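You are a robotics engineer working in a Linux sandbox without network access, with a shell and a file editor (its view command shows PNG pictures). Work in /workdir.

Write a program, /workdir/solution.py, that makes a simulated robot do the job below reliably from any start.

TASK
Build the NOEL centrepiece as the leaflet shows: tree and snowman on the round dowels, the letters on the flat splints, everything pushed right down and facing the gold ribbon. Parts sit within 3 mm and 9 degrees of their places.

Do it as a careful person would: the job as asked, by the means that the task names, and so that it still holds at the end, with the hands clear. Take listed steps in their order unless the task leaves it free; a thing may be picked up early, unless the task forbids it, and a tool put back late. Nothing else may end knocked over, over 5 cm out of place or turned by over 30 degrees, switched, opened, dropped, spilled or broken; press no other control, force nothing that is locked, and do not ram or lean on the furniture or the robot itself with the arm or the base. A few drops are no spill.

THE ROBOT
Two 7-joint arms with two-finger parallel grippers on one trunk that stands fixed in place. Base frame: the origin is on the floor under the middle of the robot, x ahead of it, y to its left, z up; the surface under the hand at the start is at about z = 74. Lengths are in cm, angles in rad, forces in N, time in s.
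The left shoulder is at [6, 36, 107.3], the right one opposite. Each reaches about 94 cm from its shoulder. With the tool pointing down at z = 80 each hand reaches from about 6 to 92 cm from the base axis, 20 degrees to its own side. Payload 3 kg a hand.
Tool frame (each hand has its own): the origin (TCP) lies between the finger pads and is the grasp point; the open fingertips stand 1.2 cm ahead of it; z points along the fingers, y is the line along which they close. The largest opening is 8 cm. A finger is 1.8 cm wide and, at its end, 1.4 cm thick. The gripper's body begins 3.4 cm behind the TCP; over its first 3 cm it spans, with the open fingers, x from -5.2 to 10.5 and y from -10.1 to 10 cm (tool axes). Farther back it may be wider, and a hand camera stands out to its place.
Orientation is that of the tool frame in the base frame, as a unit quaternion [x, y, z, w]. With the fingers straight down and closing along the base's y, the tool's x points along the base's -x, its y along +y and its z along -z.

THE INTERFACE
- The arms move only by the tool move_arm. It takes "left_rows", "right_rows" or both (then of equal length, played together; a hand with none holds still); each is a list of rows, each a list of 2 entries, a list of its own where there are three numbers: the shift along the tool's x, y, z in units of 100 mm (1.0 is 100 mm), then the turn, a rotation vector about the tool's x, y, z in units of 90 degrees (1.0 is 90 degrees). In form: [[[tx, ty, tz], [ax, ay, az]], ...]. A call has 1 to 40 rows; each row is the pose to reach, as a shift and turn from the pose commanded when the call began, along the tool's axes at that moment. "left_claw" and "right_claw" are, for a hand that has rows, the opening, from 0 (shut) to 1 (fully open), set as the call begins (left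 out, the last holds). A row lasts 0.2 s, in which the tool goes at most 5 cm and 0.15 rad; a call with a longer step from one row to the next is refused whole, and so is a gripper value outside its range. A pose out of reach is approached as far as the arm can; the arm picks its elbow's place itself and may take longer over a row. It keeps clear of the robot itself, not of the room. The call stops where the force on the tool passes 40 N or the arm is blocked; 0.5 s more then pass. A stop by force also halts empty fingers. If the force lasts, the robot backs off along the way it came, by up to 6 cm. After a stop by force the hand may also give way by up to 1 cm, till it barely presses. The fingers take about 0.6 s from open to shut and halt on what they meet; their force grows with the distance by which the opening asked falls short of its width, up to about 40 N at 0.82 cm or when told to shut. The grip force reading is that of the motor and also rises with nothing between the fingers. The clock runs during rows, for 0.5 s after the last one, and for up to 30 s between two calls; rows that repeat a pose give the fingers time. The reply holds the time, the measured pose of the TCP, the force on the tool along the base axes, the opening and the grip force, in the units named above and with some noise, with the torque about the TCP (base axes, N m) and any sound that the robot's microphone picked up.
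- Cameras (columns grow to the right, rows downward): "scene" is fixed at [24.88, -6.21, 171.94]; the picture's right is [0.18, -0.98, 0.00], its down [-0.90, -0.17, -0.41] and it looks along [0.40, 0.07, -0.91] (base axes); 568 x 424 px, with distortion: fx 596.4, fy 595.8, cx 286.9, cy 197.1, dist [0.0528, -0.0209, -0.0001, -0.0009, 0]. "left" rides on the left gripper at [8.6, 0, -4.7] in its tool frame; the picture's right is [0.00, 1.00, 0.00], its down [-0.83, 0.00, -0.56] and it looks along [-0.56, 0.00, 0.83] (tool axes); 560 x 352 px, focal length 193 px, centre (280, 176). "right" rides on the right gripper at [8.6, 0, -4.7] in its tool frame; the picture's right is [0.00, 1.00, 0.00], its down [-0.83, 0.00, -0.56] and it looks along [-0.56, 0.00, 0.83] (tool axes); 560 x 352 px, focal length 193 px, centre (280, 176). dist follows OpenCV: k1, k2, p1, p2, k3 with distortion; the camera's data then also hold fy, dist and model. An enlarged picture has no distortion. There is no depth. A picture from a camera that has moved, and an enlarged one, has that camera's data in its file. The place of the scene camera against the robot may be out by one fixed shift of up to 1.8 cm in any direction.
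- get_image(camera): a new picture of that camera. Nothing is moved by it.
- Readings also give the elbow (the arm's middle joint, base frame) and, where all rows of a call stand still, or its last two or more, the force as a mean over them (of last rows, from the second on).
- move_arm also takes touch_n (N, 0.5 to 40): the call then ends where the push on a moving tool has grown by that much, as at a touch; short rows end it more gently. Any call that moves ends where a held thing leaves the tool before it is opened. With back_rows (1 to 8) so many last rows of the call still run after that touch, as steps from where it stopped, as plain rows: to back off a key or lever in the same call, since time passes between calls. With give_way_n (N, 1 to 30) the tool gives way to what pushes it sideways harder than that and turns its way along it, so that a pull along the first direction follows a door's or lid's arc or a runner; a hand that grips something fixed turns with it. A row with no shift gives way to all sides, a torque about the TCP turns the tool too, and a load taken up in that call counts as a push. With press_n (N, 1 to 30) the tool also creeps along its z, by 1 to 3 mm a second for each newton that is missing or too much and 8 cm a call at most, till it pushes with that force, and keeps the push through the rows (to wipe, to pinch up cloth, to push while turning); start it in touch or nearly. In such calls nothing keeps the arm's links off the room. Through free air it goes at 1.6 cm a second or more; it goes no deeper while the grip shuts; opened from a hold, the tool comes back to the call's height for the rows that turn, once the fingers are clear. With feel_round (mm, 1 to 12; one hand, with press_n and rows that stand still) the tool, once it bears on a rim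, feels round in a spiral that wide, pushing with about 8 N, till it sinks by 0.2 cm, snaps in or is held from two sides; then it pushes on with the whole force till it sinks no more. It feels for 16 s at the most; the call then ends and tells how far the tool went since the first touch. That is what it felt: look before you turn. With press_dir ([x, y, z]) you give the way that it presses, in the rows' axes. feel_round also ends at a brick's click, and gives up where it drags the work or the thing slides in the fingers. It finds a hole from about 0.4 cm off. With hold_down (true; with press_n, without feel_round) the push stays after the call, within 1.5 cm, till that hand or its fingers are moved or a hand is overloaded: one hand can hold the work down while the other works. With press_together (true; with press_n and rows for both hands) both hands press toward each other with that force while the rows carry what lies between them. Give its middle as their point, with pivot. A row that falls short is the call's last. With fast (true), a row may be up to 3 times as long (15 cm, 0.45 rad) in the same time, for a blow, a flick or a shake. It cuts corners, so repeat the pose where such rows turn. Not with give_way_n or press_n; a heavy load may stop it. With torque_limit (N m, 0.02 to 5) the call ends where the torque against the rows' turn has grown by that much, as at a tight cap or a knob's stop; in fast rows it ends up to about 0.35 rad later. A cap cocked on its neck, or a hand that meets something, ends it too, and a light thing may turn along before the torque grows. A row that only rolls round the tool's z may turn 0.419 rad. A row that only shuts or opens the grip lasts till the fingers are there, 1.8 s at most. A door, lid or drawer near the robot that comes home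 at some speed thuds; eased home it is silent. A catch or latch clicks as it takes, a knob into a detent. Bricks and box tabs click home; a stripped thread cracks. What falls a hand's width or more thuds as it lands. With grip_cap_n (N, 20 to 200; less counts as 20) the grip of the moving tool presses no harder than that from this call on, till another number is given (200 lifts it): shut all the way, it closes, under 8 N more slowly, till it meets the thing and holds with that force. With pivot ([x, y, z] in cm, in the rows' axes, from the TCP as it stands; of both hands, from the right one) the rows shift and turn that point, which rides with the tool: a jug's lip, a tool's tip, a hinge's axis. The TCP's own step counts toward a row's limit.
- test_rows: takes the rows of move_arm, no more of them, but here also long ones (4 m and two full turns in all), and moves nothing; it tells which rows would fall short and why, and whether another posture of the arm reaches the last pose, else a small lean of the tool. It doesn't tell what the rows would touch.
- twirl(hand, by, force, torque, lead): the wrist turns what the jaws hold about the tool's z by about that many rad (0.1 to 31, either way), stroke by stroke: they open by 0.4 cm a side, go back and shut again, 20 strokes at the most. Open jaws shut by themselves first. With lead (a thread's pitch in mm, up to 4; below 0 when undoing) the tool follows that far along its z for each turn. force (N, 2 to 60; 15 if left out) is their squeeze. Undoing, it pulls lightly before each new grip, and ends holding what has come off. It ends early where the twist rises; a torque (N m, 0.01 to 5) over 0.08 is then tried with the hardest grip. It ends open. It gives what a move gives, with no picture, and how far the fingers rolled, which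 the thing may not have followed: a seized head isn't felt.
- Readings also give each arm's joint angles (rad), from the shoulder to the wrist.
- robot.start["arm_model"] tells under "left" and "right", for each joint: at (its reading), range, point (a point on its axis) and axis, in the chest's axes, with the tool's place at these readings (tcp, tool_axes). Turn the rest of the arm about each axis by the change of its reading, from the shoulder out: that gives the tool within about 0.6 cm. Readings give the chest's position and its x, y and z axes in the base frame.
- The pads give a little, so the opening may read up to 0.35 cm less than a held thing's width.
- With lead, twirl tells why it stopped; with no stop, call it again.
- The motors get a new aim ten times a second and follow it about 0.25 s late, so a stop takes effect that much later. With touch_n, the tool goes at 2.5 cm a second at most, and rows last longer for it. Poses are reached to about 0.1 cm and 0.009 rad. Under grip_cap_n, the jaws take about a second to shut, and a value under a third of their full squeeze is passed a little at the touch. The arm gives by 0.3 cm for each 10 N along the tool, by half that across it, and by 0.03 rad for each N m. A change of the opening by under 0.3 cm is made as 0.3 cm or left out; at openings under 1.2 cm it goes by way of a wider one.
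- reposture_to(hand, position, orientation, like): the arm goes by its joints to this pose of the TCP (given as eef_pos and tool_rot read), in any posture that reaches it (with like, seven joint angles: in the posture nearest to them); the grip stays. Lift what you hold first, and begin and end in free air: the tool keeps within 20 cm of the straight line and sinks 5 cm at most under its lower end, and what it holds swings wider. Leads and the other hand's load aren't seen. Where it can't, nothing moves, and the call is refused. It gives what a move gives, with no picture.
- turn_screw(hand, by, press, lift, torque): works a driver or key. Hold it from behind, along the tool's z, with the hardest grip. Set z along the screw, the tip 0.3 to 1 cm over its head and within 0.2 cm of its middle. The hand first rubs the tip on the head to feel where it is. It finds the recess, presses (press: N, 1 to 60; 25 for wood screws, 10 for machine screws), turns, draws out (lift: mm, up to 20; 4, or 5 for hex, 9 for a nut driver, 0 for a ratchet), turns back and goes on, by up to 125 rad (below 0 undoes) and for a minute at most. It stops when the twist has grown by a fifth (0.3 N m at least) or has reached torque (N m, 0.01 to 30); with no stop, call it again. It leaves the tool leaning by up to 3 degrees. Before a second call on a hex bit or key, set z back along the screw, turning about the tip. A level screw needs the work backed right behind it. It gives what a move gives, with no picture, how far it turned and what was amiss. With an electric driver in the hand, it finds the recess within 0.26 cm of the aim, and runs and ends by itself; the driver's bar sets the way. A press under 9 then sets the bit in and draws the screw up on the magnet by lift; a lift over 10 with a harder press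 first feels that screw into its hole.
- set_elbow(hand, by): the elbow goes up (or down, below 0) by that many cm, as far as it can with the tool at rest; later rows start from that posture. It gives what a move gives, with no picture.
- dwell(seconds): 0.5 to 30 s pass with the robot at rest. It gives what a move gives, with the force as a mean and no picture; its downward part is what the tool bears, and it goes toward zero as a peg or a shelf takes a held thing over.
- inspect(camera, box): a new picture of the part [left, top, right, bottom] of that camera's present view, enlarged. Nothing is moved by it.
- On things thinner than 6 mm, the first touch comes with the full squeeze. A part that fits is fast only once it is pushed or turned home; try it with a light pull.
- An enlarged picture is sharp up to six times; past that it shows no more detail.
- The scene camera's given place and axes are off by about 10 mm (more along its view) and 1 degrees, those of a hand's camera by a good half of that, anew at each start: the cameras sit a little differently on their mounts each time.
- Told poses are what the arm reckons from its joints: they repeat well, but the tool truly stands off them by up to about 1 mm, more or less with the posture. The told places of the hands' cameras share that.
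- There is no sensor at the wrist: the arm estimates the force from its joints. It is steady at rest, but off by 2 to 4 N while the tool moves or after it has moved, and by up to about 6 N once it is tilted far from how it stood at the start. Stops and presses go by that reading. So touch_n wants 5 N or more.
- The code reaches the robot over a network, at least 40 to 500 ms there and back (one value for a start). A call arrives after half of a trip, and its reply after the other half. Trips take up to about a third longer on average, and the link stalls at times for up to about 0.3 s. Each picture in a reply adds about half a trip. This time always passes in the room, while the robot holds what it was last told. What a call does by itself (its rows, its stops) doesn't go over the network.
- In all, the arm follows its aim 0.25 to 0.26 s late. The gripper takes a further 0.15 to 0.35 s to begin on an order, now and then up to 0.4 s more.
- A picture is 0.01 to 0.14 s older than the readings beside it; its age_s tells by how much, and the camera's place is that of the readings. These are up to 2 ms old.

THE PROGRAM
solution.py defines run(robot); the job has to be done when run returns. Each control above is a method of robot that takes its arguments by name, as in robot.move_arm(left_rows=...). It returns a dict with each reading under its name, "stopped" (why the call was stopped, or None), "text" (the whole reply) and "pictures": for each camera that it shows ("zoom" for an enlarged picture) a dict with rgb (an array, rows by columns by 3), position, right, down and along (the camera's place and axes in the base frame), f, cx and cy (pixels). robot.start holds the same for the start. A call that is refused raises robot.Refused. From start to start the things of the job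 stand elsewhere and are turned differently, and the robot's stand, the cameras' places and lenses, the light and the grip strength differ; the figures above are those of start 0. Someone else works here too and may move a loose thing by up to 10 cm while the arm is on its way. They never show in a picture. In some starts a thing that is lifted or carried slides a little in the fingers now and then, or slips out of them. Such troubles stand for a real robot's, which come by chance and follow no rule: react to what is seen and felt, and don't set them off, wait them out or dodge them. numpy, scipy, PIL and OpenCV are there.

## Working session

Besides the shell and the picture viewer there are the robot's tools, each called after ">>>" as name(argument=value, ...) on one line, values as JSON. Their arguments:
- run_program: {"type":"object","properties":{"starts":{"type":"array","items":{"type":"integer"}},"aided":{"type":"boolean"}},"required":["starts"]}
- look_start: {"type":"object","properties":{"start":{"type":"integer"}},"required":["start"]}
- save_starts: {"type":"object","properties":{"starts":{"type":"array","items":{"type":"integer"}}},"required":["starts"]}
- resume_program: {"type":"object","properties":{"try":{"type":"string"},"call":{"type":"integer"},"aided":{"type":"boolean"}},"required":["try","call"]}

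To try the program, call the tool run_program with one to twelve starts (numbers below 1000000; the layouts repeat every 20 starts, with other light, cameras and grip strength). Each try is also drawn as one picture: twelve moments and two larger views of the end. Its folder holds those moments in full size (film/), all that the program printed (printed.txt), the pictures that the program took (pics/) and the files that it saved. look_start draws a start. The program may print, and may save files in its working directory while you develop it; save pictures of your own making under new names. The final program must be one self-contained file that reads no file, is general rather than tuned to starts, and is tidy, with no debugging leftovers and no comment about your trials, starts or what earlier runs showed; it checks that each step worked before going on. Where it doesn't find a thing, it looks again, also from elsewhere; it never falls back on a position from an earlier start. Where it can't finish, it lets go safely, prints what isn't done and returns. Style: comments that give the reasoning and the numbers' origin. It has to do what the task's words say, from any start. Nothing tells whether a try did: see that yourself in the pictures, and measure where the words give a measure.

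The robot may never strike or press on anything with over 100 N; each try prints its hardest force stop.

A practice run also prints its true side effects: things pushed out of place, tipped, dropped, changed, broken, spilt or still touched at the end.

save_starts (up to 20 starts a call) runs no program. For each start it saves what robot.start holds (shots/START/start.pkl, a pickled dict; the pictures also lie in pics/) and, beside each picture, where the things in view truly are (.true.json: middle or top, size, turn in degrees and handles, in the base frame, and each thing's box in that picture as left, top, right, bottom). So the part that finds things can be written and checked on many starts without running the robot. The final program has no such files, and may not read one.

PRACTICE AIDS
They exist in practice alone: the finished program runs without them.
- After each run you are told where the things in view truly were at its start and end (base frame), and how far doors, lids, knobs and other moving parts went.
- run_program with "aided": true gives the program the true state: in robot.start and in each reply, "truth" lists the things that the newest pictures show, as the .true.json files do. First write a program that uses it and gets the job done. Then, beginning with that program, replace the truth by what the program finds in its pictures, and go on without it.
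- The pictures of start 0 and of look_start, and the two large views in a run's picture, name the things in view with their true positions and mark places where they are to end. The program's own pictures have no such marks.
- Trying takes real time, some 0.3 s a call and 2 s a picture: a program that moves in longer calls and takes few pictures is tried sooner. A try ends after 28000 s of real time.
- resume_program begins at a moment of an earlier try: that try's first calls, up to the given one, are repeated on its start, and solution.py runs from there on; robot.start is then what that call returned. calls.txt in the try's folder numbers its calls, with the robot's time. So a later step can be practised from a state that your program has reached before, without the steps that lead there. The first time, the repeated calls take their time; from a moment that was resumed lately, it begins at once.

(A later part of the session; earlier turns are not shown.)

```bash
cd /workdir/dev; cat src/g_job.py
```

```text
# ---------------------------------------------------------------- the job

BERTH = 1.5  # what the hand and its load keep from all things on their way
HOVER = 6.0  # from here the camera shows a part with its neighbours
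TOUCH_FORCE = 8.0  # twice the error of the force reading
# Hand poses for calibration, over the plinth: x, y to the arm's side, z, yaw to that side, pitch.
# Turns about all axes tell the camera's place on the hand from the plinth's place.
CALIBRATION = ((-8, 9, 17, 0, 0), (0, 5, 17, 1.2, 0), (3, 0, 16, 0, 0.3), (-1, -9, 16, -0.2, 0),
               (-7, 0, 16, 0, -0.35), (0, -5, 17, -1.3, 0), (2, 0, 17, -2.9, 0))
# Where to aim again after a miss: a slot takes its splint from 1.1 mm across and 2 mm along.
NUDGES = ((0, 0, 0), (0, 0, 0), (0.13, 0, 0), (-0.13, 0, 0), (0, 0.22, 0), (0, -0.22, 0))


def viewpoint(target, yaw, back, height):
    """The tool pose that has the camera so far back from and over a target."""
    tool = tool_pose((0, 0, 0), yaw)
    return shifted(tool, target + turn(EZ * yaw) @ (-back, 0, height) - apply(tool, MOUNT[:3, 3]))


def around(points, margin):
    """The points, each moved out by a margin along every axis."""
    return (np.reshape(points, (-1, 1, 3)) + margin * np.vstack([np.eye(3), -np.eye(3)])).reshape(-1, 3)


class Job:
    def __init__(self, robot):
        self.arms = []
        self.arms += [Arm(robot, name, self.arms) for name in ("left", "right")]
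        self.bench = None

    # ------------------------------------------------------------ getting about

    def route(self, arm, start, goal, load, relief):
        """Up, across as low as is clear, and down."""
        points = hand_points(arm.width, load.grip.width if load else FULL_OPENING)
        if load:
            points = np.vstack([points, apply(load.pose, load.part.shape.skin)])
        path = [start, *arm.between(start, [goal], 1.0, 0.08)]
        height = BERTH + max(p[2, 3] + relief.rise(apply(p, points), BERTH) for p in path)
        return [at_height(p, max(p[2, 3], height)) for p in (start, goal)]

    def over(self, arm, goal):
        """The way from here to a goal, or to as near over it as is clear."""
        return self.route(arm, arm.aim, goal, arm.load, self.bench.relief())

    def park(self, arm):
        """Puts a hand high and out to its side, where the other arm never needs the room."""
        home = tool_pose((36, 44 * arm.side, 112))
        if gap(arm.aim, home)[0] > 2:
            way = self.over(arm, home) if self.bench else (at_height(arm.aim, 108), home)
            arm.attempt(*way if arm.reaches(*way) else [at_height(arm.aim, 112)])
        if (arm.twisted() or gap(arm.aim, home)[0] > 2) and arm.measured[2, 3] > 105:
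            arm.untwist(home)

    def call(self, arm):
        """Makes room for an arm."""
        for other in self.arms:
            if other is not arm or arm.twisted():
                self.park(other)

    # ------------------------------------------------------------ looking

    def find_plinth(self):
        for x, y in ((36, 24), (46, 20), (30, 30)):
            for arm in self.arms:
                arm.move(at_height(arm.aim, 112), tool_pose((x, y * arm.side, 112)))
            plinth = guess_plinth([arm.picture() for arm in self.arms])
            if plinth is not None:
                yield plinth

    def calibrate(self, arm, plinth):
        """Finds the camera's mount and white from the plinth's holes. Returns the plinth's pose, or None."""
        self.call(arm)
        views, pixels = [], []
        for x, y, z, yaw, pitch in CALIBRATION:
            goal = tool_pose(plinth[:3, 3] + (x, y * arm.side, z), yaw * arm.side, EY * pitch)
            if arm.reaches(goal):
                arm.move(goal)
                views.append(arm.picture(around(apply(plinth, PLINTH.corners * (1, 1, 0)), 0.5)))
        # The plinth's outline looks the same from both ends; its holes don't.
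        flips = [(p, [match_holes(view, p) for view in views]) for p in (plinth, plinth @ pose(axes=turn(EZ * np.pi)))]
        plinth, matches = max(flips, key=lambda flip: sum(score for _, score in flip[1]))
        pixels = [holes for holes, _ in matches]
        if np.isfinite(pixels).sum() < 2 * 20:
            return None
        mount, plinth, miss = calibrate(views, pixels, plinth)
        if miss > 0.08:
            return None
        arm.mount, arm.gains = mount, white_gains(views, plinth)
        return plinth

    def look_round(self, arm, target, back=14, height=30, turned=0.0):
        """Wide views of a place from four sides."""
        self.call(arm)
        views = []
        for yaw in (-3.0, -1.55, 0, 1.4):
            goal = viewpoint(target, (yaw + turned) * arm.side, back, height)
            way = self.over(arm, goal) if self.bench else [at_height(arm.aim, goal[2, 3]), goal]
            if arm.reaches(*way):
                arm.move(*way)
                views.append(arm.panorama())
        return views

    def prepare(self):
        """Calibrates both cameras on the plinth, and finds everything else with them."""
        for guess in self.find_plinth():
            views, plinths = [], []
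            for arm in self.arms:
                plinths.append(self.calibrate(arm, guess))
                if plinths[-1] is None:
                    break
                views += self.look_round(arm, apply(plinths[-1], (4, 0, BOARD_TOP)) + EY * 23 * arm.side)
            else:
                self.bench = Bench(pose(np.mean(plinths, 0)[:3, 3], plinths[0][:3, :3]))
                self.bench.find(views)
                return
        raise Mishap("the plinth was not found")

    def find_missing(self):
        """Looks for what is missing: where it was last, then all over, from new sides each time."""
        bench = self.bench
        sides = [apply(bench.frame, (4, y, BOARD_TOP)) for y in (23, -23, 0)]
        for turned, back, height in ((0, 14, 30), (0.5, 11, 26), (-0.5, 16, 34)):
            missing = [thing for thing in bench.things if thing.pose is None]
            last = [np.r_[thing.last_place[:2], sides[0][2]] for thing in missing if thing.last_place is not None]
            for target in last[:1] + sides:
                if all(thing.pose is not None for thing in missing):
                    return
                arm = min(self.arms, key=lambda arm: np.linalg.norm(arm.shoulder - target))
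                bench.find(self.look_round(arm, target, back, height, turned))

    def views_of(self, arm, points, tool):
        """Close views of points from both sides of a tool pose. The arm keeps its posture, so its
        small errors are the same in these views as in the work that follows."""
        views = []
        for side in (4, -4):
            way = self.over(arm, shifted(tool, side * unit(tool[:3, 1] * (1, 1, 0))))
            if arm.reaches(*way):
                arm.move(*way)
                views.append(arm.picture(points))
        return views

    def in_hand(self, arm, rises=(0,)):
        """The pose of the held part in the tool frame. It may have ridden up by one of the rises,
        or else have slid or turned between the pads."""
        part, grip, last = arm.load
        if not arm.holds():
            raise Mishap("it is not in the hand")
        view = arm.picture(around(apply(arm.measured @ last, part.shape.corners), 1.0))
        # The pads give: the opening reads 1.7 mm under what the pictures show. A rigid part gets the
        # same leeway in its width, or the blur of its edges would pass for a change of distance.
        squash = min((arm.width + 0.17) / grip.width, 1) if part.foam else 1
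        pads = pose(EZ * PAD_MIDDLE)
        turns = [EY * 0, EY * 0.2, EY * -0.2] + [EZ * 0.25, EZ * -0.25] * (part.shape.paint == "white")
        guesses = [shifted(view.tool @ last, EZ * rise) for rise in rises]
        for turned, x, z in itertools.product(turns, (0, 0.6, -0.6), (0, 0.6, -0.6, 1.2, -1.2)):
            guesses.append(view.tool @ pads @ pose((x, 0, z), turn(turned)) @ inverse(pads) @ last)
        held, best, full = last, 0, None
        for count, guess in enumerate(guesses, 1):
            placed, score, seen = self.bench.fit(
                part, guess, [view], spread=(0.15, 0.08, 0.12, 0.02, 0.06, 0.05), axes=view.tool[:3, :3],
                pivot=apply(inverse(last), EZ * PAD_MIDDLE), squash=(squash, 0.04), slack=1e-3)
            full = full or seen
            if full < 2.5 * part.shape.radius:  # its neighbours hide it
                break
            # A pose that hides the part behind the fingers has few edges to get wrong.
            merit = score * min(1.2 * seen / full, 1) - 0.06 * (count > len(rises))
            if merit > best + 0.01:
                held, best = inverse(view.tool) @ placed, merit
            if count >= len(rises) and best > (0.88 if part.shape.paint in ("red", "wood") else 0.72):
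                break
        else:
            if best < 0.3:
                raise Mishap("it can't be made out in the hand")
        distance, angle = gap(held, last)
        if distance > 0.3 or angle > 0.1:
            arm.load = Load(part, grip, held)
        # The squash draws a slot that is off the middle of the grip towards it.
        return pose(held[:3, 3] * (1, squash, 1), held[:3, :3])

    def sight(self, arm, part, hover):
        """Where a part's hole opens, or its peg ends, as this hand sees it."""
        bench, peg = self.bench, part.peg
        mouth = apply(bench.frame, part.seat + EZ * part.depth)
        views = self.views_of(arm, around(mouth, 2.5 if peg else 1.5), hover)
        if peg:
            placed, score, seen = bench.fit(peg, peg.pose, views, spread=(0.3, 0.3, 0.1, 0.03, 0.03, 0.05),
                                            pivot=EZ * peg.height, slack=0.02)
            if seen > 1 and score < 0.3:
                peg.lose()
                peg.done = False
                raise Mishap(f"{peg.name} is not in its place")
            peg.pose = placed
            return apply(placed, EZ * peg.height)
        seen = [hole_near(view, mouth) for view in views]
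        return np.mean([point for point in seen if point is not None] or [mouth], 0)

    def examine(self, arm, part):
        """Looks at a part on its seat from the front. It is done if it sits as it should."""
        bench, guess = self.bench, part.pose
        for looker, yaw in itertools.product(sorted(self.arms, key=lambda other: other is not arm), (0, 0.6, -0.6)):
            self.call(looker)
            views = self.views_of(looker, around(apply(guess, part.shape.corners), 1.0), viewpoint(part.place(), yaw, 11, 13))
            if len(views) == 2:
                break
        fits = [bench.fit(part, shifted(guess, EZ * z), views, spread=(0.25, 0.25, 0.3, 0.05, 0.05, 0.15), slack=0.02)
                for z in np.arange(0, part.slide + 1.1, 0.5)]
        placed, score, _ = max(fits, key=lambda entry: entry[1])
        if score < 0.35:
            part.lose()
            raise Mishap("it is not on its seat")
        part.pose = bench.refined(part, placed, views)
        faults = bench.faults(part, part.pose)
        part.done = not faults
        if faults:
            raise Mishap("it is " + " and ".join(faults))

    # ------------------------------------------------------------ handling

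    def feasible(self, plans, limit=np.inf):
        """The best of the plans that its arm can follow all the way."""
        tried = []
        for plan in plans:
            arm, part = plan.arm, plan.part
            grasp, release = plan.start @ plan.grip.tool, shifted(plan.goal @ plan.grip.tool, EZ * plan.rise)
            if plan.cost > limit or len(tried) == 15:
                break
            if any(other is arm and gap(grasp, a)[1] + gap(release, b)[1] < 0.2 for other, a, b in tried):
                continue
            tried.append((arm, grasp, release))
            self.call(arm)
            load, hover = Load(part, plan.grip, inverse(plan.grip.tool)), shifted(release, EZ * (part.depth + 4 - plan.rise))
            if arm.reaches(*self.over(arm, shifted(grasp, EZ * HOVER)), grasp,
                           *self.route(arm, grasp, hover, load, self.bench.relief(part)), release):
                return plan
        return None

    def detour(self, planner, limit):
        """A plan that stands a part elsewhere, from where it can be seated."""
        for spot in planner.free_spots():
            legs = [(planner.plans(planner.part.pose, [goal]), planner.to_seat(goal)) for goal in planner.stood_on(spot)]
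            for first, second in sorted(filter(all, legs), key=lambda leg: leg[0][0].cost + 2 * leg[1][0].cost)[:3]:
                plan = first[0].cost < limit and self.feasible(second, limit) and self.feasible(first, limit)
                if plan:
                    return plan
        return None

    def clearing(self, part, limit):
        """A plan that takes the neighbour away that hinders the fingers most."""
        options = []
        for other in self.bench.loose_near(part, 12):
            cost = min((plan.cost for plan in Planner(self.bench, self.arms, part, other).to_seat(part.pose)), default=np.inf)
            if cost <= limit:
                options.append((cost, np.linalg.norm(other.place() - part.place()), other))
        for *_, other in sorted(options, key=lambda option: option[:2]):
            mover = Planner(self.bench, self.arms, other)
            goals = [goal for spot in mover.free_spots(8) if np.linalg.norm(spot - part.place()) > 10
                     for goal in mover.stood_on(spot)]
            plan = self.feasible(mover.plans(other.pose, goals), limit)
            if plan:
                return plan
        return None

    def next_step(self, part):
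        """The plan that seats a part. Where that is tight or out of reach, one that makes it much easier."""
        planner = Planner(self.bench, self.arms, part)
        plan = self.feasible(planner.to_seat(part.pose))
        if not self.bench.threaded(part) and (not plan or plan.cost > 3.2 and not part.moved):
            limit = plan.cost - 1.2 if plan else np.inf
            plan = part.stances and self.detour(planner, limit) or self.clearing(part, limit) or plan
        if not plan:
            raise Mishap("there is no room for a grip")
        return plan

    def approach(self, plan):
        """Brings the open fingers round a part."""
        arm, part, grip, bench = plan.arm, plan.part, plan.grip, self.bench
        self.call(arm)
        arm.move(*self.over(arm, shifted(part.pose @ grip.tool, EZ * HOVER)), opening=plan.opening)
        # Someone may have moved things meanwhile: look before going down, and again before closing.
        wide, views = arm.picture(), [arm.picture(around(apply(part.pose, part.shape.corners), 1.5))]
        if not all([*(bench.refit(other, [wide], False) for other in bench.loose_near(part, 14)), bench.refit(part, views)]):
            raise Mishap("something has been moved")
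        if not any(free is grip for _, free, _ in Planner(bench, self.arms, part).grasps(part.pose)):
            raise Mishap("the grip has no room")
        grasp = part.pose @ grip.tool
        arm.move(at_height(grasp, arm.aim[2, 3]), shifted(grasp, EZ * 4))
        if arm.attempt(grasp, step=0.5, touch_n=TOUCH_FORCE) and arm.measured[2, 3] > grasp[2, 3] + 0.2:
            raise Mishap("the fingers met something")

    def take(self, plan):
        """Closes on a part, anew until the grip is steady and central: a ball may dodge the pads."""
        arm, part, grip = plan.arm, plan.part, plan.grip
        shut = grip.shut
        for tries_left in reversed(range(5 if shut else 1)):
            if not self.bench.refit(part, [arm.picture(around(apply(part.pose, part.shape.corners), 0.8))]):
                raise Mishap("it has moved")
            shift = (part.pose @ grip.tool - arm.measured)[:3, 3] * (1, 1, 0)
            if np.linalg.norm(shift) > 0.08:
                arm.move(shifted(arm.aim, shift), step=0.3)
            stood, steady = part.pose, arm.close(shut)
            # The jaws centre the part and square it to the pads.
            slid = (inverse(arm.measured) @ stood @ grip.tool)[:3, 3] * (1, 0, 1)
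            arm.load = Load(part, grip, pose(slid) @ inverse(grip.tool))
            part.lose()
            held = self.in_hand(arm) if arm.holds() or not tries_left else arm.load.pose
            if not tries_left or steady and arm.holds() and abs((held @ grip.tool)[0, 3]) < 0.5:
                return
            # Fingers that the foam holds off by over 1 mm hunt: ask for less squash.
            if arm.width > shut + 0.05:
                shut = min(shut + 0.15 * (grip.width - grip.shut), grip.width - 0.22)
            arm.claw(plan.opening)
            part.pose, arm.load = shifted(stood, (arm.measured @ held - stood)[:3, 3] * (1, 1, 0)), None

    def pick(self, plan):
        arm = plan.arm
        self.approach(plan)
        plan.part.origin = plan.part.pose
        self.take(plan)
        arm.move(shifted(arm.aim, EZ * 3), step=0.5, touch_n=2 * TOUCH_FORCE)
        arm.move(*self.over(arm, arm.aim))
        self.in_hand(arm)

    def let_go(self, arm, placed):
        part, grip, _ = arm.load
        arm.claw(grip.width + 2 * LET_GO)
        part.pose, arm.load = placed, None
        arm.move(shifted(arm.aim, EZ * 3), step=0.8)

    def sink(self, arm, goal, tool, way):
        """Pushes the held part down its last way to a pose. Returns whether it went on rather than
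        stood on a rim: then it rides up in the fingers before the arm feels it, so the picture decides."""
        arm.attempt(goal @ tool, step=0.12, touch_n=1.25 * TOUCH_FORCE)
        x, y, z = (arm.measured @ self.in_hand(arm, (0, way / 2, way)) - goal)[:3, 3]
        return z < way - 0.17 and (np.hypot(x, y) < 0.3 or not arm.load.part.peg)

    def insert(self, plan):
        arm, part, seat = plan.arm, plan.part, plan.goal
        planner = Planner(self.bench, self.arms, part)
        for nudge in NUDGES:
            hover = shifted(seat @ inverse(arm.load.pose), EZ * (part.depth + 4))
            entry = pose(self.sight(arm, part, hover) + self.bench.frame[:3, :3] @ nudge, seat[:3, :3])
            arm.move(*self.over(arm, hover))
            for height in (1.2, 0.35):
                tool = inverse(self.in_hand(arm))
                arm.move(shifted(entry, EZ * height) @ tool, step=1.5, touch_n=TOUCH_FORCE)
            # A loose dowel is drawn upright by what goes onto it; a splint stays as it was seen.
            end = seat if part.peg and part.peg.shape is DOWEL else at_height(entry, seat[2, 3])
            rise = planner.release(end @ tool, plan.grip, part.slide)[1]
            if rise > part.slide + 0.3:
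                raise Mishap("it has slid too far in the fingers")
            if self.sink(arm, shifted(entry, -EZ * 0.55), tool, 0.55):
                # Squashed foam has a narrow hole and jams on the peg. Pushed on, a tier or the hat
                # spreads the jaws; a ball or a letter would ride up in them, so the jaws give way first.
                if part.shape.paint in ("white", "red") and arm.width < 0.86 * plan.grip.width - 0.17:
                    arm.claw(plan.grip.width - 0.3)
                # Where the hand has room, go 1 mm past the seat: the arm's give makes that 3 N.
                last = shifted(end, EZ * (min(rise, part.slide) or -0.1))
                arm.attempt(last @ tool, step=0.25, touch_n=1.5 * TOUCH_FORCE)
                # What is not well on a short peg, or well in its hole, would topple.
                if part.depth > HOLE_DEPTH or self.sink(arm, last, tool, min(part.depth - 0.25, 0.8)):
                    self.let_go(arm, end)
                    return self.examine(arm, part)
            arm.move(at_height(arm.aim, hover[2, 3]), step=1.0)
        raise Mishap("it won't go on")

    def adjust(self, plan):
        """Turns a part that is on its peg and pushes it down, in a grip too loose to narrow its hole."""
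        arm, part, grip = plan.arm, plan.part, plan.grip
        self.approach(plan)
        arm.close(grip.width - 0.35 if part.foam else 0)
        arm.load = Load(part, grip, inverse(arm.measured) @ part.pose)
        goal = shifted(plan.goal, EZ * (plan.rise or -0.1) + (part.pose - plan.goal)[:3, 3] * (1, 1, 0))
        arm.attempt(goal @ inverse(arm.load.pose), step=0.25, touch_n=1.5 * TOUCH_FORCE)
        self.let_go(arm, plan.goal)
        self.examine(arm, part)

    def set_down(self, plan):
        arm = plan.arm
        arm.move(*self.over(arm, plan.goal @ inverse(arm.load.pose)))
        tool = plan.goal @ inverse(self.in_hand(arm))
        arm.move(at_height(tool, arm.aim[2, 3]), shifted(tool, EZ * 0.8), step=1.5, touch_n=TOUCH_FORCE)
        arm.attempt(tool, step=0.15, touch_n=TOUCH_FORCE)
        self.let_go(arm, plan.goal)
        plan.part.moved = True

    def put_away(self, arm):
        """Puts the held part back where it came from, or stands it on a free spot."""
        part, grip, _ = arm.load
        tool, planner = inverse(self.in_hand(arm)), Planner(self.bench, [arm], part)
        goals = [part.origin] + [goal for spot in planner.free_spots() for goal in planner.stood_on(spot) if part.stances]
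        costs = [cost + strain for cost, _, (strain,) in (planner.release(goal @ tool, grip, 0) for goal in goals)]
        for cost, goal in sorted(zip(costs, goals), key=lambda entry: entry[0]):
            if cost < np.inf and arm.reaches(*self.over(arm, goal @ tool), goal @ tool):
                return self.set_down(Plan(0, arm, part, grip, 0, None, goal, 0))

    def recover(self):
        """After a mishap: lifts the hands clear and frees them."""
        for arm in self.arms:
            try:
                if arm.load:
                    arm.load.part.last_place = arm.measured[:3, 3]
                    if not arm.holds():
                        arm.claw(arm.load.grip.width + 2 * LET_GO)
                        arm.load = None
                arm.move(*self.over(arm, arm.aim))
                if arm.load:
                    self.put_away(arm)
            except Mishap:
                pass
            if arm.load:
                arm.claw(FULL_OPENING)
                arm.load = None

    def build(self, part):
        """Works on one part until it is done. Returns whether it is."""
        for _ in range(6):
            try:
                self.find_missing()
                if part.pose is None or part.peg and not part.peg.done:
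                    break
                plan = self.next_step(part)
                if self.bench.threaded(part):
                    self.adjust(plan)
                    return True
                self.pick(plan)
                if plan.part is part and gap(plan.goal, self.bench.seat(part))[0] < 0.01:
                    self.insert(plan)
                    return True
                self.set_down(plan)
            except Mishap as mishap:
                print(f"{part.name}: {mishap}")
                self.recover()
        return False

    def work(self):
        self.prepare()
        for part in self.bench.parts:
            if not part.done and not self.build(part):
                break
        for arm in self.arms:
            self.park(arm)
        undone = [part.name for part in self.bench.parts if not part.done]
        print("Not done: " + ", ".join(undone) if undone else "The centrepiece is built.")


def run(robot):
    Job(robot).work()
```

```bash
cd /workdir/dev; cat hook_log.py; cat lg.sh; cat lib.py; cat build.sh; cat sub.py; cat resume.txt; cat evalplan.py
```

```text
# ---- dev hook: logging
import pickle, time, os, traceback
np.set_printoptions(precision=2,suppress=True,linewidth=200)
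LOG=open('log.txt','w'); ST=dict(t=0,calls=0,n=0,truth=[]); FITS=[]; RT={}
def log(*a): print('%4d %5.0f'%(ST['calls'],ST['t']),*a,file=LOG,flush=True)
class Spy:
    def __init__(s,r): s.r=r; s.start=r.start; s.Refused=r.Refused
    def __getattr__(s,k):
        f=getattr(s.r,k)
        def g(**kw):
            ST['calls']+=1
            t0=time.time(); r=f(**kw); e=RT.setdefault(k,[0,0]); e[0]+=1; e[1]+=time.time()-t0
            ST['t']=r.get('time_s',ST['t'])
            if r.get('truth'): ST['truth']=r['truth']
            if k=='move_arm':
                n='left' if 'left_rows' in kw else 'right'
                tail=[l for l in r['text'].split('\n') if 'heard' in l or 'sound' in l]
                if r['stopped'] or tail: log('   STOP',(r['stopped'] or '').split(';')[0][11:],tail,r[n+'_eef_pos'],r[n+'_contact_force'])
            if k=='test_rows' and 'short' in r['text']: log('   test',r['text'][:5],r['text'].split('(',1)[-1][:110])
            return r
        return g
def draw(shape,placed,view,others=(),warp=np.eye(4)):
    img=np.ascontiguousarray(np.uint8(np.clip(view.rgb,0,255)))
    index,crease,points,pixels,normals=outline(shape,warp@placed,view,[*others,*in_the_way(view,shape)])
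    if len(index)<2: return img
    off,sure=find_edges(view,pixels,normals,shape.paints[index],crease,0.08*np.median(view.scale(points)))
    for p,s in zip(pixels,sure):
        cv2.circle(img,tuple(int(round(x)) for x in p*16),24,(0,255,255) if s>0.5 else (255,0,255),-1,cv2.LINE_AA,4)
    return img
_bfit=Bench.fit
def bfit(self,thing,guess,views,**o):
    r=_bfit(self,thing,guess,views,**o); del FITS[:-150]; FITS.append((thing,guess,views,o,r,self.solids(thing,self.leaflet)[1:])); return r
Bench.fit=bfit
def dump(tag,thing):
    F=[f for f in FITS if f[0] is thing]
    if not F: return ''
    thing,guess,views,o,(X,sc,seen),others=max(F,key=lambda f:f[4][1]); ST['n']+=1
    name='%03d_%s_%s'%(ST['n'],tag,thing.name[4:].replace("'s ",'_').replace(' ','_'))
    os.makedirs('ov',exist_ok=True)
    if views: cv2.imwrite('ov/'+name+'.jpg',np.hstack([draw(thing.shape,X,v,others,squashed(v,o.get('squash',(1,))[0])) for v in views[:2]])[...,::-1])
    pickle.dump(dict(guess=guess,X=X,o=o,thing=thing.name,others=[(t.name,t.pose) for t in JOB[0].bench.things if t.pose is not None and t is not thing],frame=JOB[0].bench.frame,
        views=[dict(tool=v.tool,camera=v.camera,f=v.f,middle=v.middle,jpg=cv2.imencode('.png',np.uint8(np.clip(v.rgb,0,255)))[1],opening=v.opening,gains=v.gains,load=v.load and (v.load.part.name,v.load.pose)) for v in views]),open('ov/'+name+'.pkl','wb'))
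    d=apply(X,thing.shape.middle)-apply(guess,thing.shape.middle)
    return '[%d] sc %.2f seen %.0f d %s r %s n%d'%(ST['n'],sc,seen,d,np.degrees(rotvec_of(X@inverse(guess))).round(1),len(F))
def wrapm(cls,name,after=None,before=None):
    f=getattr(cls,name)
    def g(self,*a,**k):
        if before: before(self,*a,**k)
        try: r=f(self,*a,**k)
        except Mishap as e:
            if after: after(self,'MISHAP',*a,**k)
            log('  MISHAP',name,e); raise
        if after: after(self,r,*a,**k)
        return r
    setattr(cls,name,g)
def pl(s,r,poses,**o):
    if r and 'short' in r: log('   play',r,'miss %.2f %.3f'%gap(poses[-1],s.measured),'trim',s.trim[:3,3])
wrapm(Arm,'play',pl)
def clear(*a,**k): FITS.clear()
def say(p):
    g=p.grip.tool; y,l=yaw_and_lean(p.goal@g); y0,l0=yaw_and_lean(p.start@g)
    return f"{p.part.name} {p.arm.name} cost {p.cost:.2f} w {p.grip.width:.1f} open {p.opening:.1f} at {(g[:3,3]+.3*g[:3,2]).round(1)} from {p.part.place().round(1)} yaw {np.degrees(y0):.0f} to {p.goal[:3,3].round(1)} yaw {np.degrees(y):.0f} lean {np.degrees(l[:2]).round()} rise {p.rise:.2f}"
def ih(s,r,arm,*a):
    if not isinstance(r,str): LAST['held']=r
    rel='' if isinstance(r,str) else 'rel %s %s'%(((r@arm.load.grip.tool)@pose(EZ*.3))[:3,3]-EZ*.3,np.degrees(rotvec_of(r@arm.load.grip.tool)).round(1))
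    log('   hand w',arm.width,'N',arm.squeeze,rel,dump('hand',arm.load.part).split(' d ')[0],'n',len(FITS),'z %.2f'%arm.measured[2,3],'F',arm.force)
wrapm(Job,'in_hand',ih,clear)
wrapm(Job,'sight',lambda s,r,arm,part,h: log('   sight',r if isinstance(r,str) else r-apply(s.bench.frame,part.seat+EZ*part.depth),dump('peg',part.peg) if part.peg else ''),clear)
wrapm(Job,'examine',lambda s,r,arm,part: log('  examine',part.name,'' if part.pose is None else (apply(inverse(s.bench.frame),part.place())-part.seat-part.shape.middle,'yaw %.1f tilt %.1f'%(np.degrees(yaw_of(part.pose)),np.degrees(tilt_of(part.pose)))),dump('exam',part).split(' d ')[0]),clear)
wrapm(Job,'pick',None,lambda s,p: log('PICK',say(p),'q',p.arm.joints))
LAST={}
wrapm(Job,'sink',lambda s,r,arm,e,t,w: log('   sink',w,r,'' if isinstance(r,str) else 'foot %s'%((arm.measured@LAST['held']-e)[:3,3])))
wrapm(Job,'adjust',None,lambda s,p: log('ADJUST',say(p)))
wrapm(Job,'let_go',None,lambda s,arm,pl: log('   let go w',arm.width,arm.squeeze,'F',arm.force,'foot',(arm.measured@LAST.get('held',np.eye(4))-pl)[:3,3]))
wrapm(Arm,'close',lambda s,r,o: log('   close %.2f'%o,r,s.width,s.squeeze))
wrapm(Arm,'untwist',lambda s,r,g: log('   untwist',s.name,s.joints))
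wrapm(Job,'next_step',lambda s,r,p: time.process_time()-LAST['c']>8 and log('   planned in %.0f'%(time.process_time()-LAST['c'])),lambda s,p: LAST.update(c=time.process_time()))
wrapm(Job,'pick'); wrapm(Job,'insert'); wrapm(Job,'set_down')
wrapm(Job,'calibrate',lambda s,r,arm,p: log('calib',arm.name,r if r is None or isinstance(r,str) else r[:3,3]))
wrapm(Job,'put_away',None,lambda s,a: log('PUT AWAY'))
def rf(s,r,thing,views,close=True):
    if close or not r: log('   refit',thing.name,r,dump('refit',thing))
wrapm(Bench,'refit',rf,clear)
def fnd(s,r,views):
    log('find: missing',[t.name for t in s.things if t.pose is None],'found',[(t.name,t.place().round(1).tolist(),round(np.degrees(tilt_of(t.pose)))) for t in ST['miss'] if t.pose is not None] if len(ST['miss'])<6 else '','cpu %.0f'%(time.process_time()-ST['c']))
    if len(ST['miss'])<6 or any(t.pose is None for t in s.things):
        ST['n']+=1; os.makedirs('ov',exist_ok=True)
        pickle.dump(dict(missing=[t.name for t in ST['miss']],poses=[t.pose for t in s.things],done=[p.done for p in s.parts],frame=s.frame,views=[dict(tool=v.tool,camera=v.camera,f=v.f,middle=v.middle,jpg=cv2.imencode('.jpg',np.uint8(np.clip(v.rgb,0,255)),[1,97])[1],opening=v.opening,gains=v.gains,load=None) for v in views]),open('ov/%03d_find.pkl'%ST['n'],'wb'))
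    FITS.clear()
def fnd0(s,views): ST['miss']=[t for t in s.things if t.pose is None]; ST['c']=time.process_time()
wrapm(Bench,'find',fnd,fnd0)
def checkpoint(s,part):
    pickle.dump(dict(frame=s.bench.frame,poses=[t.pose for t in s.bench.things],done=[p.done for p in s.bench.parts],arms=[(a.mount,a.gains,a.trim,a.aim) for a in s.arms],call=ST['calls']),open('state_%02d.pkl'%s.bench.parts.index(part),'wb'))
    log('== BUILD',s.bench.parts.index(part),part.name)
wrapm(Job,'build',None,checkpoint)
JOB=[]
def run(robot):
    job=Job(Spy(robot)); JOB.append(job); t0=time.time()
    if robot.start['time_s']>1:
        S=pickle.load(open(open('/workdir/dev/resume.txt').read().strip(),'rb'))
        ST['calls']=S['call']
        def prepare():
            job.bench=Bench(S['frame'])
            for t,p in zip(job.bench.things,S['poses']): t.pose=p
            for t,d in zip(job.bench.parts,S['done']): t.done=d
            for a,v in zip(job.arms,S['arms']): a.mount,a.gains,a.trim,a.aim=v; a.read(robot.start)
        job.prepare=prepare
    job.work()
    import resource; log('END cpu %.0f real %.0f MB %d'%(time.process_time(),time.time()-t0,resource.getrusage(0).ru_maxrss//1024),{k:(v[0],round(v[1])) for k,v in RT.items()})
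#!/bin/bash
# compact log view: lg.sh RUN from to
grep -v "   test" /workdir/runs/$1/log.txt | awk -v a=${2:-0} -v b=${3:-99999} '$1>=a && $1<=b {$2=""; print}' | grep -v "refit.*True" | sed 's/ seen [0-9]* / /; s/ F \[.*//; s/ q \[.*//; s/ \+/ /g; s/\[ /[/g' | cut -c1-180
import sys,glob,pickle
G={}
for f in sorted(glob.glob('/workdir/dev/src/*.py')): exec(compile(open(f).read(),f,'exec'),globals())
np.set_printoptions(precision=3,suppress=True,linewidth=200)
class FakeArm:
    def __init__(s,mount,width=8,gains=None): s.mount=mount; s.width=width; s.load=None; s.gains=np.ones(3) if gains is None else gains
def mkview(d,mount,gains=None):
    cam=d['tool']@MOUNT
    return View(dict(position=cam[:3,3],right=cam[:3,0],down=cam[:3,1],along=cam[:3,2],f=d['f'],cx=d['middle'][0],cy=d['middle'][1],rgb=d['rgb']),FakeArm(mount,d['opening'],gains))
STARTS=(0,2,4,7,10,11,15,19)
def load(s,r='012'): return pickle.load(open(f'/workdir/runs/{r}_start{s}/survey.pkl','rb'))
KIT={p.name:p for p in kit()}
def view_of(d):
    rgb=cv2.imdecode(d['jpg'],1)
    v=View.__new__(View); v.tool,v.camera,v.f,v.middle,v.rgb,v.opening,v.gains=d['tool'],d['camera'],d['f'],d['middle'],rgb,d['opening'],d['gains']
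    v.height,v.width=rgb.shape[:2]; v.maps={}
    v.load=d['load'] and Load(KIT[d['load'][0]],None,d['load'][1])
    return v
def ov(f):
    d=pickle.load(open(f,'rb')); b=Bench(d['frame']); T={t.name:t for t in b.things}
    if 'others' in d:
        for n,p in d['others']: T[n].pose=p
        d['part']=T[d['thing']]
    else:
        for t,p in zip(b.things,d['poses']): t.pose=p
        for t,p in zip(b.parts,d['done']): t.done=p
    d['views']=[view_of(v) for v in d['views']]; d['bench']=b; d['T']=T
    return d
def draw(shape,placed,view,others=(),warp=np.eye(4),img=None):
    if img is None: img=np.ascontiguousarray(np.uint8(np.clip(view.rgb,0,255)))
    index,crease,points,pixels,normals=outline(shape,warp@placed,view,[*others,*in_the_way(view,shape)])
    if len(index)<2: return img
    off,sure=find_edges(view,pixels,normals,shape.paints[index],crease,0.08*np.median(view.scale(points)))
    for p,s in zip(pixels,sure):
        cv2.circle(img,tuple(int(round(x)) for x in p*16),24,(0,255,255) if s>0.5 else (255,0,255),-1,cv2.LINE_AA,4)
    return img
def sheet(ims,cols,out='/tmp/m.png',scale=1):
    H=max(i.shape[0] for i in ims); W=max(i.shape[1] for i in ims)
    ims=[np.pad(i,((0,H-i.shape[0]),(0,W-i.shape[1]),(0,0))) for i in ims]
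    ims+=[ims[0]*0]*(-len(ims)%cols)
    m=np.vstack([np.hstack(ims[k:k+cols]) for k in range(0,len(ims),cols)])
    cv2.imwrite(out,cv2.resize(m,None,fx=scale,fy=scale,interpolation=cv2.INTER_AREA)[...,::-1])
#!/bin/bash
# build.sh [hook.py ...]: concatenates the sources (and dev hooks) into solution.py
cd /workdir/dev
python3 - "$@" <<'PY'
import sys,glob
parts=[open(f).read().strip('\n') for f in sorted(glob.glob('src/*.py'))+sys.argv[1:]]
open('/workdir/solution.py','w').write('\n\n\n'.join(parts)+'\n')
PY
python3 -m py_compile /workdir/solution.py
def sub(f,a,b,n=1):
    f='/workdir/dev/'+f
    s=open(f).read(); assert a in s,(f,a); assert n!=1 or s.count(a)==1,('many',f,a); open(f,'w').write(s.replace(a,b))
/workdir/runs/025_start4/state_07.pkl
import sys,time; sys.path.insert(0,'/workdir/dev')
from evalsearch import *
import os
class R:
    start={n+k:v for n in('left','right') for k,v in (('_tool_rot',[0,1,0,0]),('_eef_pos',[50,0,100]),('_contact_force',[0,0,0]),('_gripper_width',8),('_grasp_force',0),('_joint angles',[0]*7))}
arms=[]; arms+=[Arm(R,'left',arms),Arm(R,'right',arms)]
def bench_of(s):
    D,views=survey_views(s); b=Bench(D['cal']['left']['plinth']); f=f'/tmp/bench{s}.pkl'
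    if os.path.exists(f):
        for t,p in zip(b.things,pickle.load(open(f,'rb'))): t.pose=p
    else:
        t0=time.time(); b.find(views); print('find %.1f'%(time.time()-t0),'missing',[t.name for t in b.things if t.pose is None])
        pickle.dump([t.pose for t in b.things],open(f,'wb'))
    return b
def say(p):
    g=p.grip.tool; y,l=yaw_and_lean(p.goal@g)
    return f"{p.part.name[4:]:16s} {p.arm.name[0]} cost {p.cost:.2f} w {p.grip.width:.1f} open {p.opening:.1f} at {(g[:3,3]+.3*g[:3,2]).round(1)} put yaw {np.degrees(y):.0f} lean {np.degrees(l[:2]).round()} rise {p.rise:.2f}"
if __name__=='__main__':
  for s in map(int,sys.argv[1:]):
    b=bench_of(s); print('start',s)
    for part in b.parts:
        t0=time.time(); P=Planner(b,arms,part).to_seat(part.pose)
        print(say(P[0]) if P else part.name+' NONE',len(P),'%.1fs'%(time.time()-t0))
        part.pose=b.seat(part)
```

```bash
cd /workdir/dev; ./lg.sh 037_start29 255 310; ls ../runs/037_start29 ../runs/037_start29/ov | head -80
```

```text
258 sight [0.13 0.04 -0.07] [26] sc 0.98 d [0. -0.01 -0. ] r [-0.3 -0.2 -0.2] n1
260 hand w 4.79 N 3.1 rel [-0.04 0.02 -0.06] [0.6 0.2 -0.4] [27] sc 0.85 n 1 z 91.93
262 hand w 4.79 N 2.5 rel [-0.04 0.02 -0.06] [0.6 0.1 -0.2] [28] sc 0.83 n 1 z 89.02
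265 hand w 4.79 N 3.6 rel [-0.04 0.02 -0.06] [0.4 0.1 -0.3] [29] sc 0.82 n 3 z 87.38
265 sink 0.55 True foot [-0.04 -0.04 0.14]
266 STOP row 10 (left hand): the held thing left the tool [] [48.3, -2.77, 84.96] [0.6, 0.1, -1.6]
269 let go w 4.72 0.2
279 examine the largest tier [30] sc 0.04 seen 42
279 MISHAP examine it is not on its seat
279 MISHAP insert it is not on its seat
307 find: missing [] found [('the largest tier', [44.2, -1.9, 79.8], 0)] cpu 3
308 PICK the largest tier right cost 1.46 w 5.6 open 7.0 at [0. 0. 1.2] from [44.2 -1.9 79.8] yaw 31 to [48.3 -2.8 77.6] yaw 75 lean [12. -3.] rise 4.08
../runs/037_start29:
calls.txt
film
film.png
log.txt
ov
pics
printed.txt
solution.py
state_00.pkl
state_01.pkl
state_02.pkl

../runs/037_start29/ov:
001_find.pkl
002_find.pkl
003_find.pkl
004_refit_tree_dowel.jpg
004_refit_tree_dowel.pkl
005_refit_tree_dowel.jpg
005_refit_tree_dowel.pkl
006_hand_tree_dowel.jpg
006_hand_tree_dowel.pkl
007_hand_tree_dowel.jpg
007_hand_tree_dowel.pkl
008_hand_tree_dowel.jpg
008_hand_tree_dowel.pkl
009_hand_tree_dowel.jpg
009_hand_tree_dowel.pkl
010_hand_tree_dowel.jpg
010_hand_tree_dowel.pkl
011_hand_tree_dowel.jpg
011_hand_tree_dowel.pkl
012_exam_tree_dowel.jpg
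012_exam_tree_dowel.pkl
013_refit_snowman_dowel.jpg
013_refit_snowman_dowel.pkl
014_refit_snowman_dowel.jpg
014_refit_snowman_dowel.pkl
015_hand_snowman_dowel.jpg
015_hand_snowman_dowel.pkl
016_hand_snowman_dowel.jpg
016_hand_snowman_dowel.pkl
017_hand_snowman_dowel.jpg
017_hand_snowman_dowel.pkl
018_hand_snowman_dowel.jpg
018_hand_snowman_dowel.pkl
019_hand_snowman_dowel.jpg
019_hand_snowman_dowel.pkl
020_hand_snowman_dowel.jpg
020_hand_snowman_dowel.pkl
021_exam_snowman_dowel.jpg
021_exam_snowman_dowel.pkl
022_refit_largest_tier.jpg
022_refit_largest_tier.pkl
023_refit_largest_tier.jpg
023_refit_largest_tier.pkl
024_hand_largest_tier.jpg
024_hand_largest_tier.pkl
025_hand_largest_tier.jpg
025_hand_largest_tier.pkl
026_peg_tree_dowel.jpg
026_peg_tree_dowel.pkl
027_hand_largest_tier.jpg
027_hand_largest_tier.pkl
028_hand_largest_tier.jpg
028_hand_largest_tier.pkl
029_hand_largest_tier.jpg
029_hand_largest_tier.pkl
030_exam_largest_tier.jpg
030_exam_largest_tier.pkl
031_find.pkl
032_refit_largest_tier.jpg
032_refit_largest_tier.pkl
033_refit_largest_tier.jpg
033_refit_largest_tier.pkl
034_hand_largest_tier.jpg
034_hand_largest_tier.pkl
035_hand_largest_tier.jpg
035_hand_largest_tier.pkl
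```

```bash
cd /workdir/dev; ./lg.sh 037_start29 0 258 | cut -c1-160; cd ../runs/037_start29; python3 -c "
import cv2,numpy as np
ims=[cv2.imread('ov/'+n) for n in ('028_hand_largest_tier.jpg','029_hand_largest_tier.jpg')]
e=cv2.imread('ov/030_exam_largest_tier.jpg')
print([i.shape for i in ims],e.shape)
cv2.imwrite('/tmp/m.png',np.vstack([np.hstack(ims),e]))"; ls film; sed -n 263,272p calls.txt | cut -c1-250
```

```text
27 calib left [45.87 -9.98 77.55]
76 calib right [45.8 -9.99 77.67]
100 find: missing ['the smallest tier'] found cpu 57
100 == BUILD 0 the tree's dowel
126 find: missing ['the smallest tier'] found [] cpu 1
152 find: missing [] found [('the smallest tier', [42.7, 8.8, 75.9], 0)] cpu 2
155 PICK the tree's dowel left cost 0.84 w 0.6 open 2.0 at [0. 0. 8.8] from [59.1 18.9 80.2] yaw -59 to [48.3 -2.8 75.5] yaw -90 lean [0. -0.] rise 0.00
164 close 0.00 True 0.55 23.6
165 hand w 0.55 N 23.6 rel [-0.03 0. 0.04] [0. 0. 0.] [6] sc 0.80 n 1 z 83.85
168 hand w 0.55 N 23.0 rel [-0.03 0.01 0.05] [-0.1 0.5 0.1] [7] sc 0.87 n 46 z 87.78
174 sight [0.08 0.06 0. ]
176 hand w 0.55 N 23.1 rel [-0.04 0.01 0.04] [0. 0.6 0.4] [8] sc 0.98 n 1 z 90.79
178 hand w 0.55 N 23.2 rel [-0.04 0.01 0.03] [0. 0.7 0.4] [9] sc 0.97 n 1 z 87.92
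181 hand w 0.55 N 23.3 rel [-0.07 0.01 0.02] [0.2 -2.3 0.2] [10] sc 0.96 n 3 z 86.23
181 sink 0.55 True foot [0.03 -0.53 0.07]
184 hand w 0.55 N 23.7 rel [-0.07 0.01 0.02] [0.2 -2.3 0.2] [11] sc 0.97 n 1 z 84.58
184 sink 0.8 True foot [0.05 -0.47 0.06]
184 let go w 0.55 23.7
194 examine the tree's dowel (array([0.12, 0.06, -0.07]), 'yaw -30.0 tilt 0.5') [12] sc 0.92 seen 37
194 == BUILD 1 the snowman's dowel
195 PICK the snowman's dowel left cost 0.97 w 0.6 open 2.0 at [0. 0. 8.8] from [59.3 15.1 80.2] yaw -60 to [48.3 -17.2 75.5] yaw -90 lean [0. -0.] rise 0.00
204 close 0.00 True 0.55 16.9
205 hand w 0.55 N 16.9 rel [-0.06 0. 0.07] [0. 0. 0.] [15] sc 0.81 n 1 z 83.87
208 hand w 0.55 N 18.4 rel [-0.07 0.01 0.06] [0.2 0.4 -0.2] [16] sc 0.93 n 1 z 87.78
214 sight [0.12 0.08 0. ]
216 hand w 0.55 N 17.6 rel [-0.04 0.01 0.05] [0. 0.2 -0.1] [17] sc 0.91 n 1 z 90.70
218 hand w 0.55 N 17.2 rel [-0.05 0.01 0.05] [0. 0.2 0.1] [18] sc 0.91 n 1 z 88.02
221 hand w 0.55 N 17.5 rel [-0. 0.01 -0.04] [0.1 -4.1 0. ] [19] sc 0.89 n 3 z 86.30
221 sink 0.55 True foot [-0.04 -0.67 0.2 ]
224 hand w 0.55 N 17.3 rel [-0. 0.01 -0.04] [0.1 -4.1 0. ] [20] sc 0.94 n 1 z 84.61
224 sink 0.8 True foot [-0.07 -0.61 0.16]
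224 let go w 0.55 17.3
234 examine the snowman's dowel (array([0.17, 0.09, -0.1 ]), 'yaw -30.0 tilt 0.3') [21] sc 0.92 seen 37
234 == BUILD 2 the largest tier
235 PICK the largest tier left cost 1.24 w 5.6 open 7.0 at [0. 0. 1.2] from [50.8 9. 75.7] yaw -75 to [48.3 -2.8 77.6] yaw -90 lean [0. -0.] rise 4.21
248 close 4.75 True 4.79 3.3
249 hand w 4.79 N 3.3 rel [-0.01 0.02 -0.08] [0.6 0. -0. ] [24] sc 0.85 n 1 z 76.32
252 hand w 4.79 N 3.2 rel [-0.01 0.02 -0.07] [0.5 0.2 -0.6] [25] sc 0.86 n 1 z 79.37
258 sight [0.13 0.04 -0.07] [26] sc 0.98 d [0. -0.01 -0. ] r [-0.3 -0.2 -0.2] n1
[(352, 560, 3), (352, 560, 3)] (352, 1120, 3)
00_0s.png
01_43s.png
02_69s.png
03_105s.png
04_155s.png
05_224s.png
06_280s.png
07_389s.png
08_490s.png
09_675s.png
10_796s.png
11_902s.png
263 376.6 s move_arm
264 379.3 s move_arm
265 379.6 s inspect
266 382.4 s move_arm
267 383.8 s dwell
268 385.1 s dwell
269 386.5 s dwell
270 388.6 s move_arm
271 389.9 s dwell
272 391.2 s dwell
```

View /tmp/m.png

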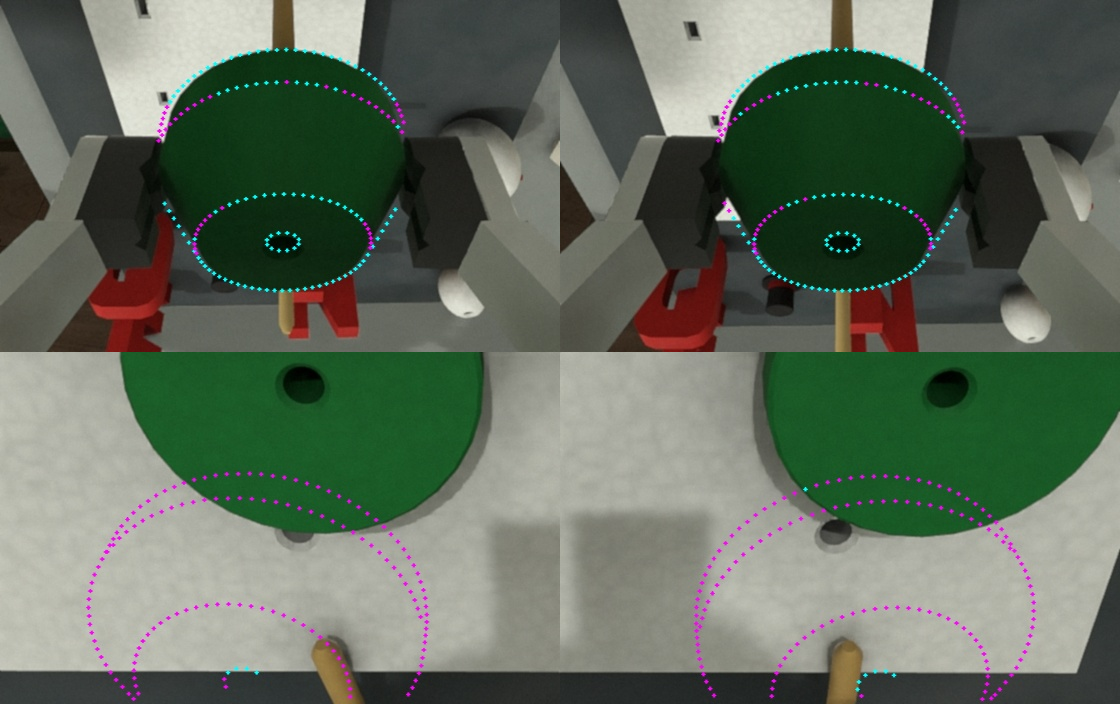

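```bash
cd /workdir/runs/037_start29; ls pics | wc -l; ls pics | sed -n 1,6p; ls pics | grep png | awk -F_ '$1>=60 && $1<=100' | tr '\n' ' '; echo; awk '$1>=255 && $1<=282' calls.txt; awk '$1>=255 && $1<=282' log.txt | cut -c1-220; cat printed.txt
```

```text
676
000_left.json
000_left.png
000_right.json
000_right.png
000_scene.json
000_scene.png
060_zoom.png 061_zoom.png 062_zoom.png 063_zoom.png 069_zoom.png 073_zoom.png 076_zoom.png 080_zoom.png 083_zoom.png 087_zoom.png 091_zoom.png 095_zoom.png 096_zoom.png 097_zoom.png 098_zoom.png 
255 367.5 s inspect
256 368.1 s test_rows
257 369.8 s move_arm
258 370.1 s inspect
259 371.8 s move_arm
260 372.2 s inspect
261 374.6 s move_arm
262 375.0 s inspect
263 376.6 s move_arm
264 379.3 s move_arm
265 379.6 s inspect
266 382.4 s move_arm
267 383.8 s dwell
268 385.1 s dwell
269 386.5 s dwell
270 388.6 s move_arm
271 389.9 s dwell
272 391.2 s dwell
273 393.1 s move_arm
274 393.5 s test_rows
275 397.3 s move_arm
276 397.7 s inspect
277 398.2 s test_rows
278 399.9 s move_arm
279 400.2 s inspect
280 402.4 s move_arm
281 403.9 s move_arm
282 404.3 s test_rows
 258   370    sight [ 0.13  0.04 -0.07] [26] sc 0.98 seen 17 d [ 0.   -0.01 -0.  ] r [-0.3 -0.2 -0.2] n1
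 260   372    hand w 4.79 N 3.1 rel [-0.04  0.02 -0.06] [ 0.6  0.2 -0.4] [27] sc 0.85 seen 27 n 1 z 91.93 F [-0.6  0.2  0.4]
 262   375    hand w 4.79 N 2.5 rel [-0.04  0.02 -0.06] [ 0.6  0.1 -0.2] [28] sc 0.83 seen 27 n 1 z 89.02 F [-0.9  1.9  1.1]
 265   379    hand w 4.79 N 3.6 rel [-0.04  0.02 -0.06] [ 0.4  0.1 -0.3] [29] sc 0.82 seen 28 n 3 z 87.38 F [1.6 1.2 1.1]
 265   379    sink 0.55 True foot [-0.04 -0.04  0.14]
 266   382    STOP row 10 (left hand): the held thing left the tool [] [48.3, -2.77, 84.96] [0.6, 0.1, -1.6]
 269   386    let go w 4.72 0.2 F [ 0.5  0.2 -1.6] foot [ 0.01 -0.    5.84]
 279   400   examine the largest tier  [30] sc 0.04 seen 42
 279   400   MISHAP examine it is not on its seat
 279   400   MISHAP insert it is not on its seat
the largest tier: it is not on its seat
the largest tier: the tree's dowel is not in its place
Not done: the tree's dowel, the largest tier, the large tier, the small tier, the smallest tier, the star, the body, the head, the hat, the O's splint, the N's splint, the E's splint, the L's splint, the N, the L, the O, the E
```

View /workdir/runs/037_start29/film/07_389s.png

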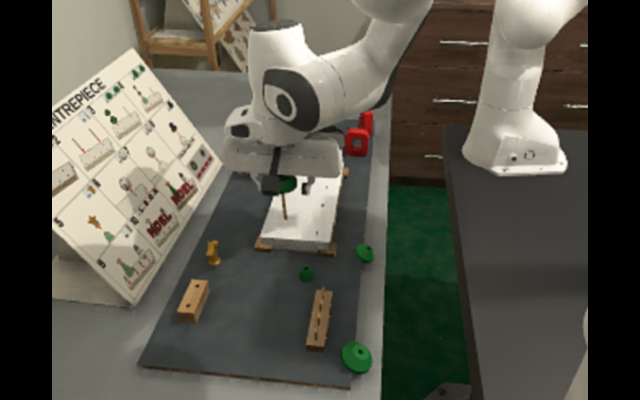

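```bash
cd /workdir/runs/037_start29; python3 -c "
import cv2,numpy as np
a=cv2.imread('film/07_389s.png'); print(a.shape)
c=cv2.resize(a[150:240,235:345],None,fx=6,fy=6,interpolation=cv2.INTER_CUBIC)
cv2.imwrite('/tmp/m.png',c)"; ls pics | grep png | awk -F_ '$1>=255 && $1<=285' | tr '\n' ' '
```

```text
(400, 640, 3)
256_zoom.png 264_zoom.png 267_zoom.png 270_left.png 271_zoom.png 275_zoom.png 283_zoom.png 
```

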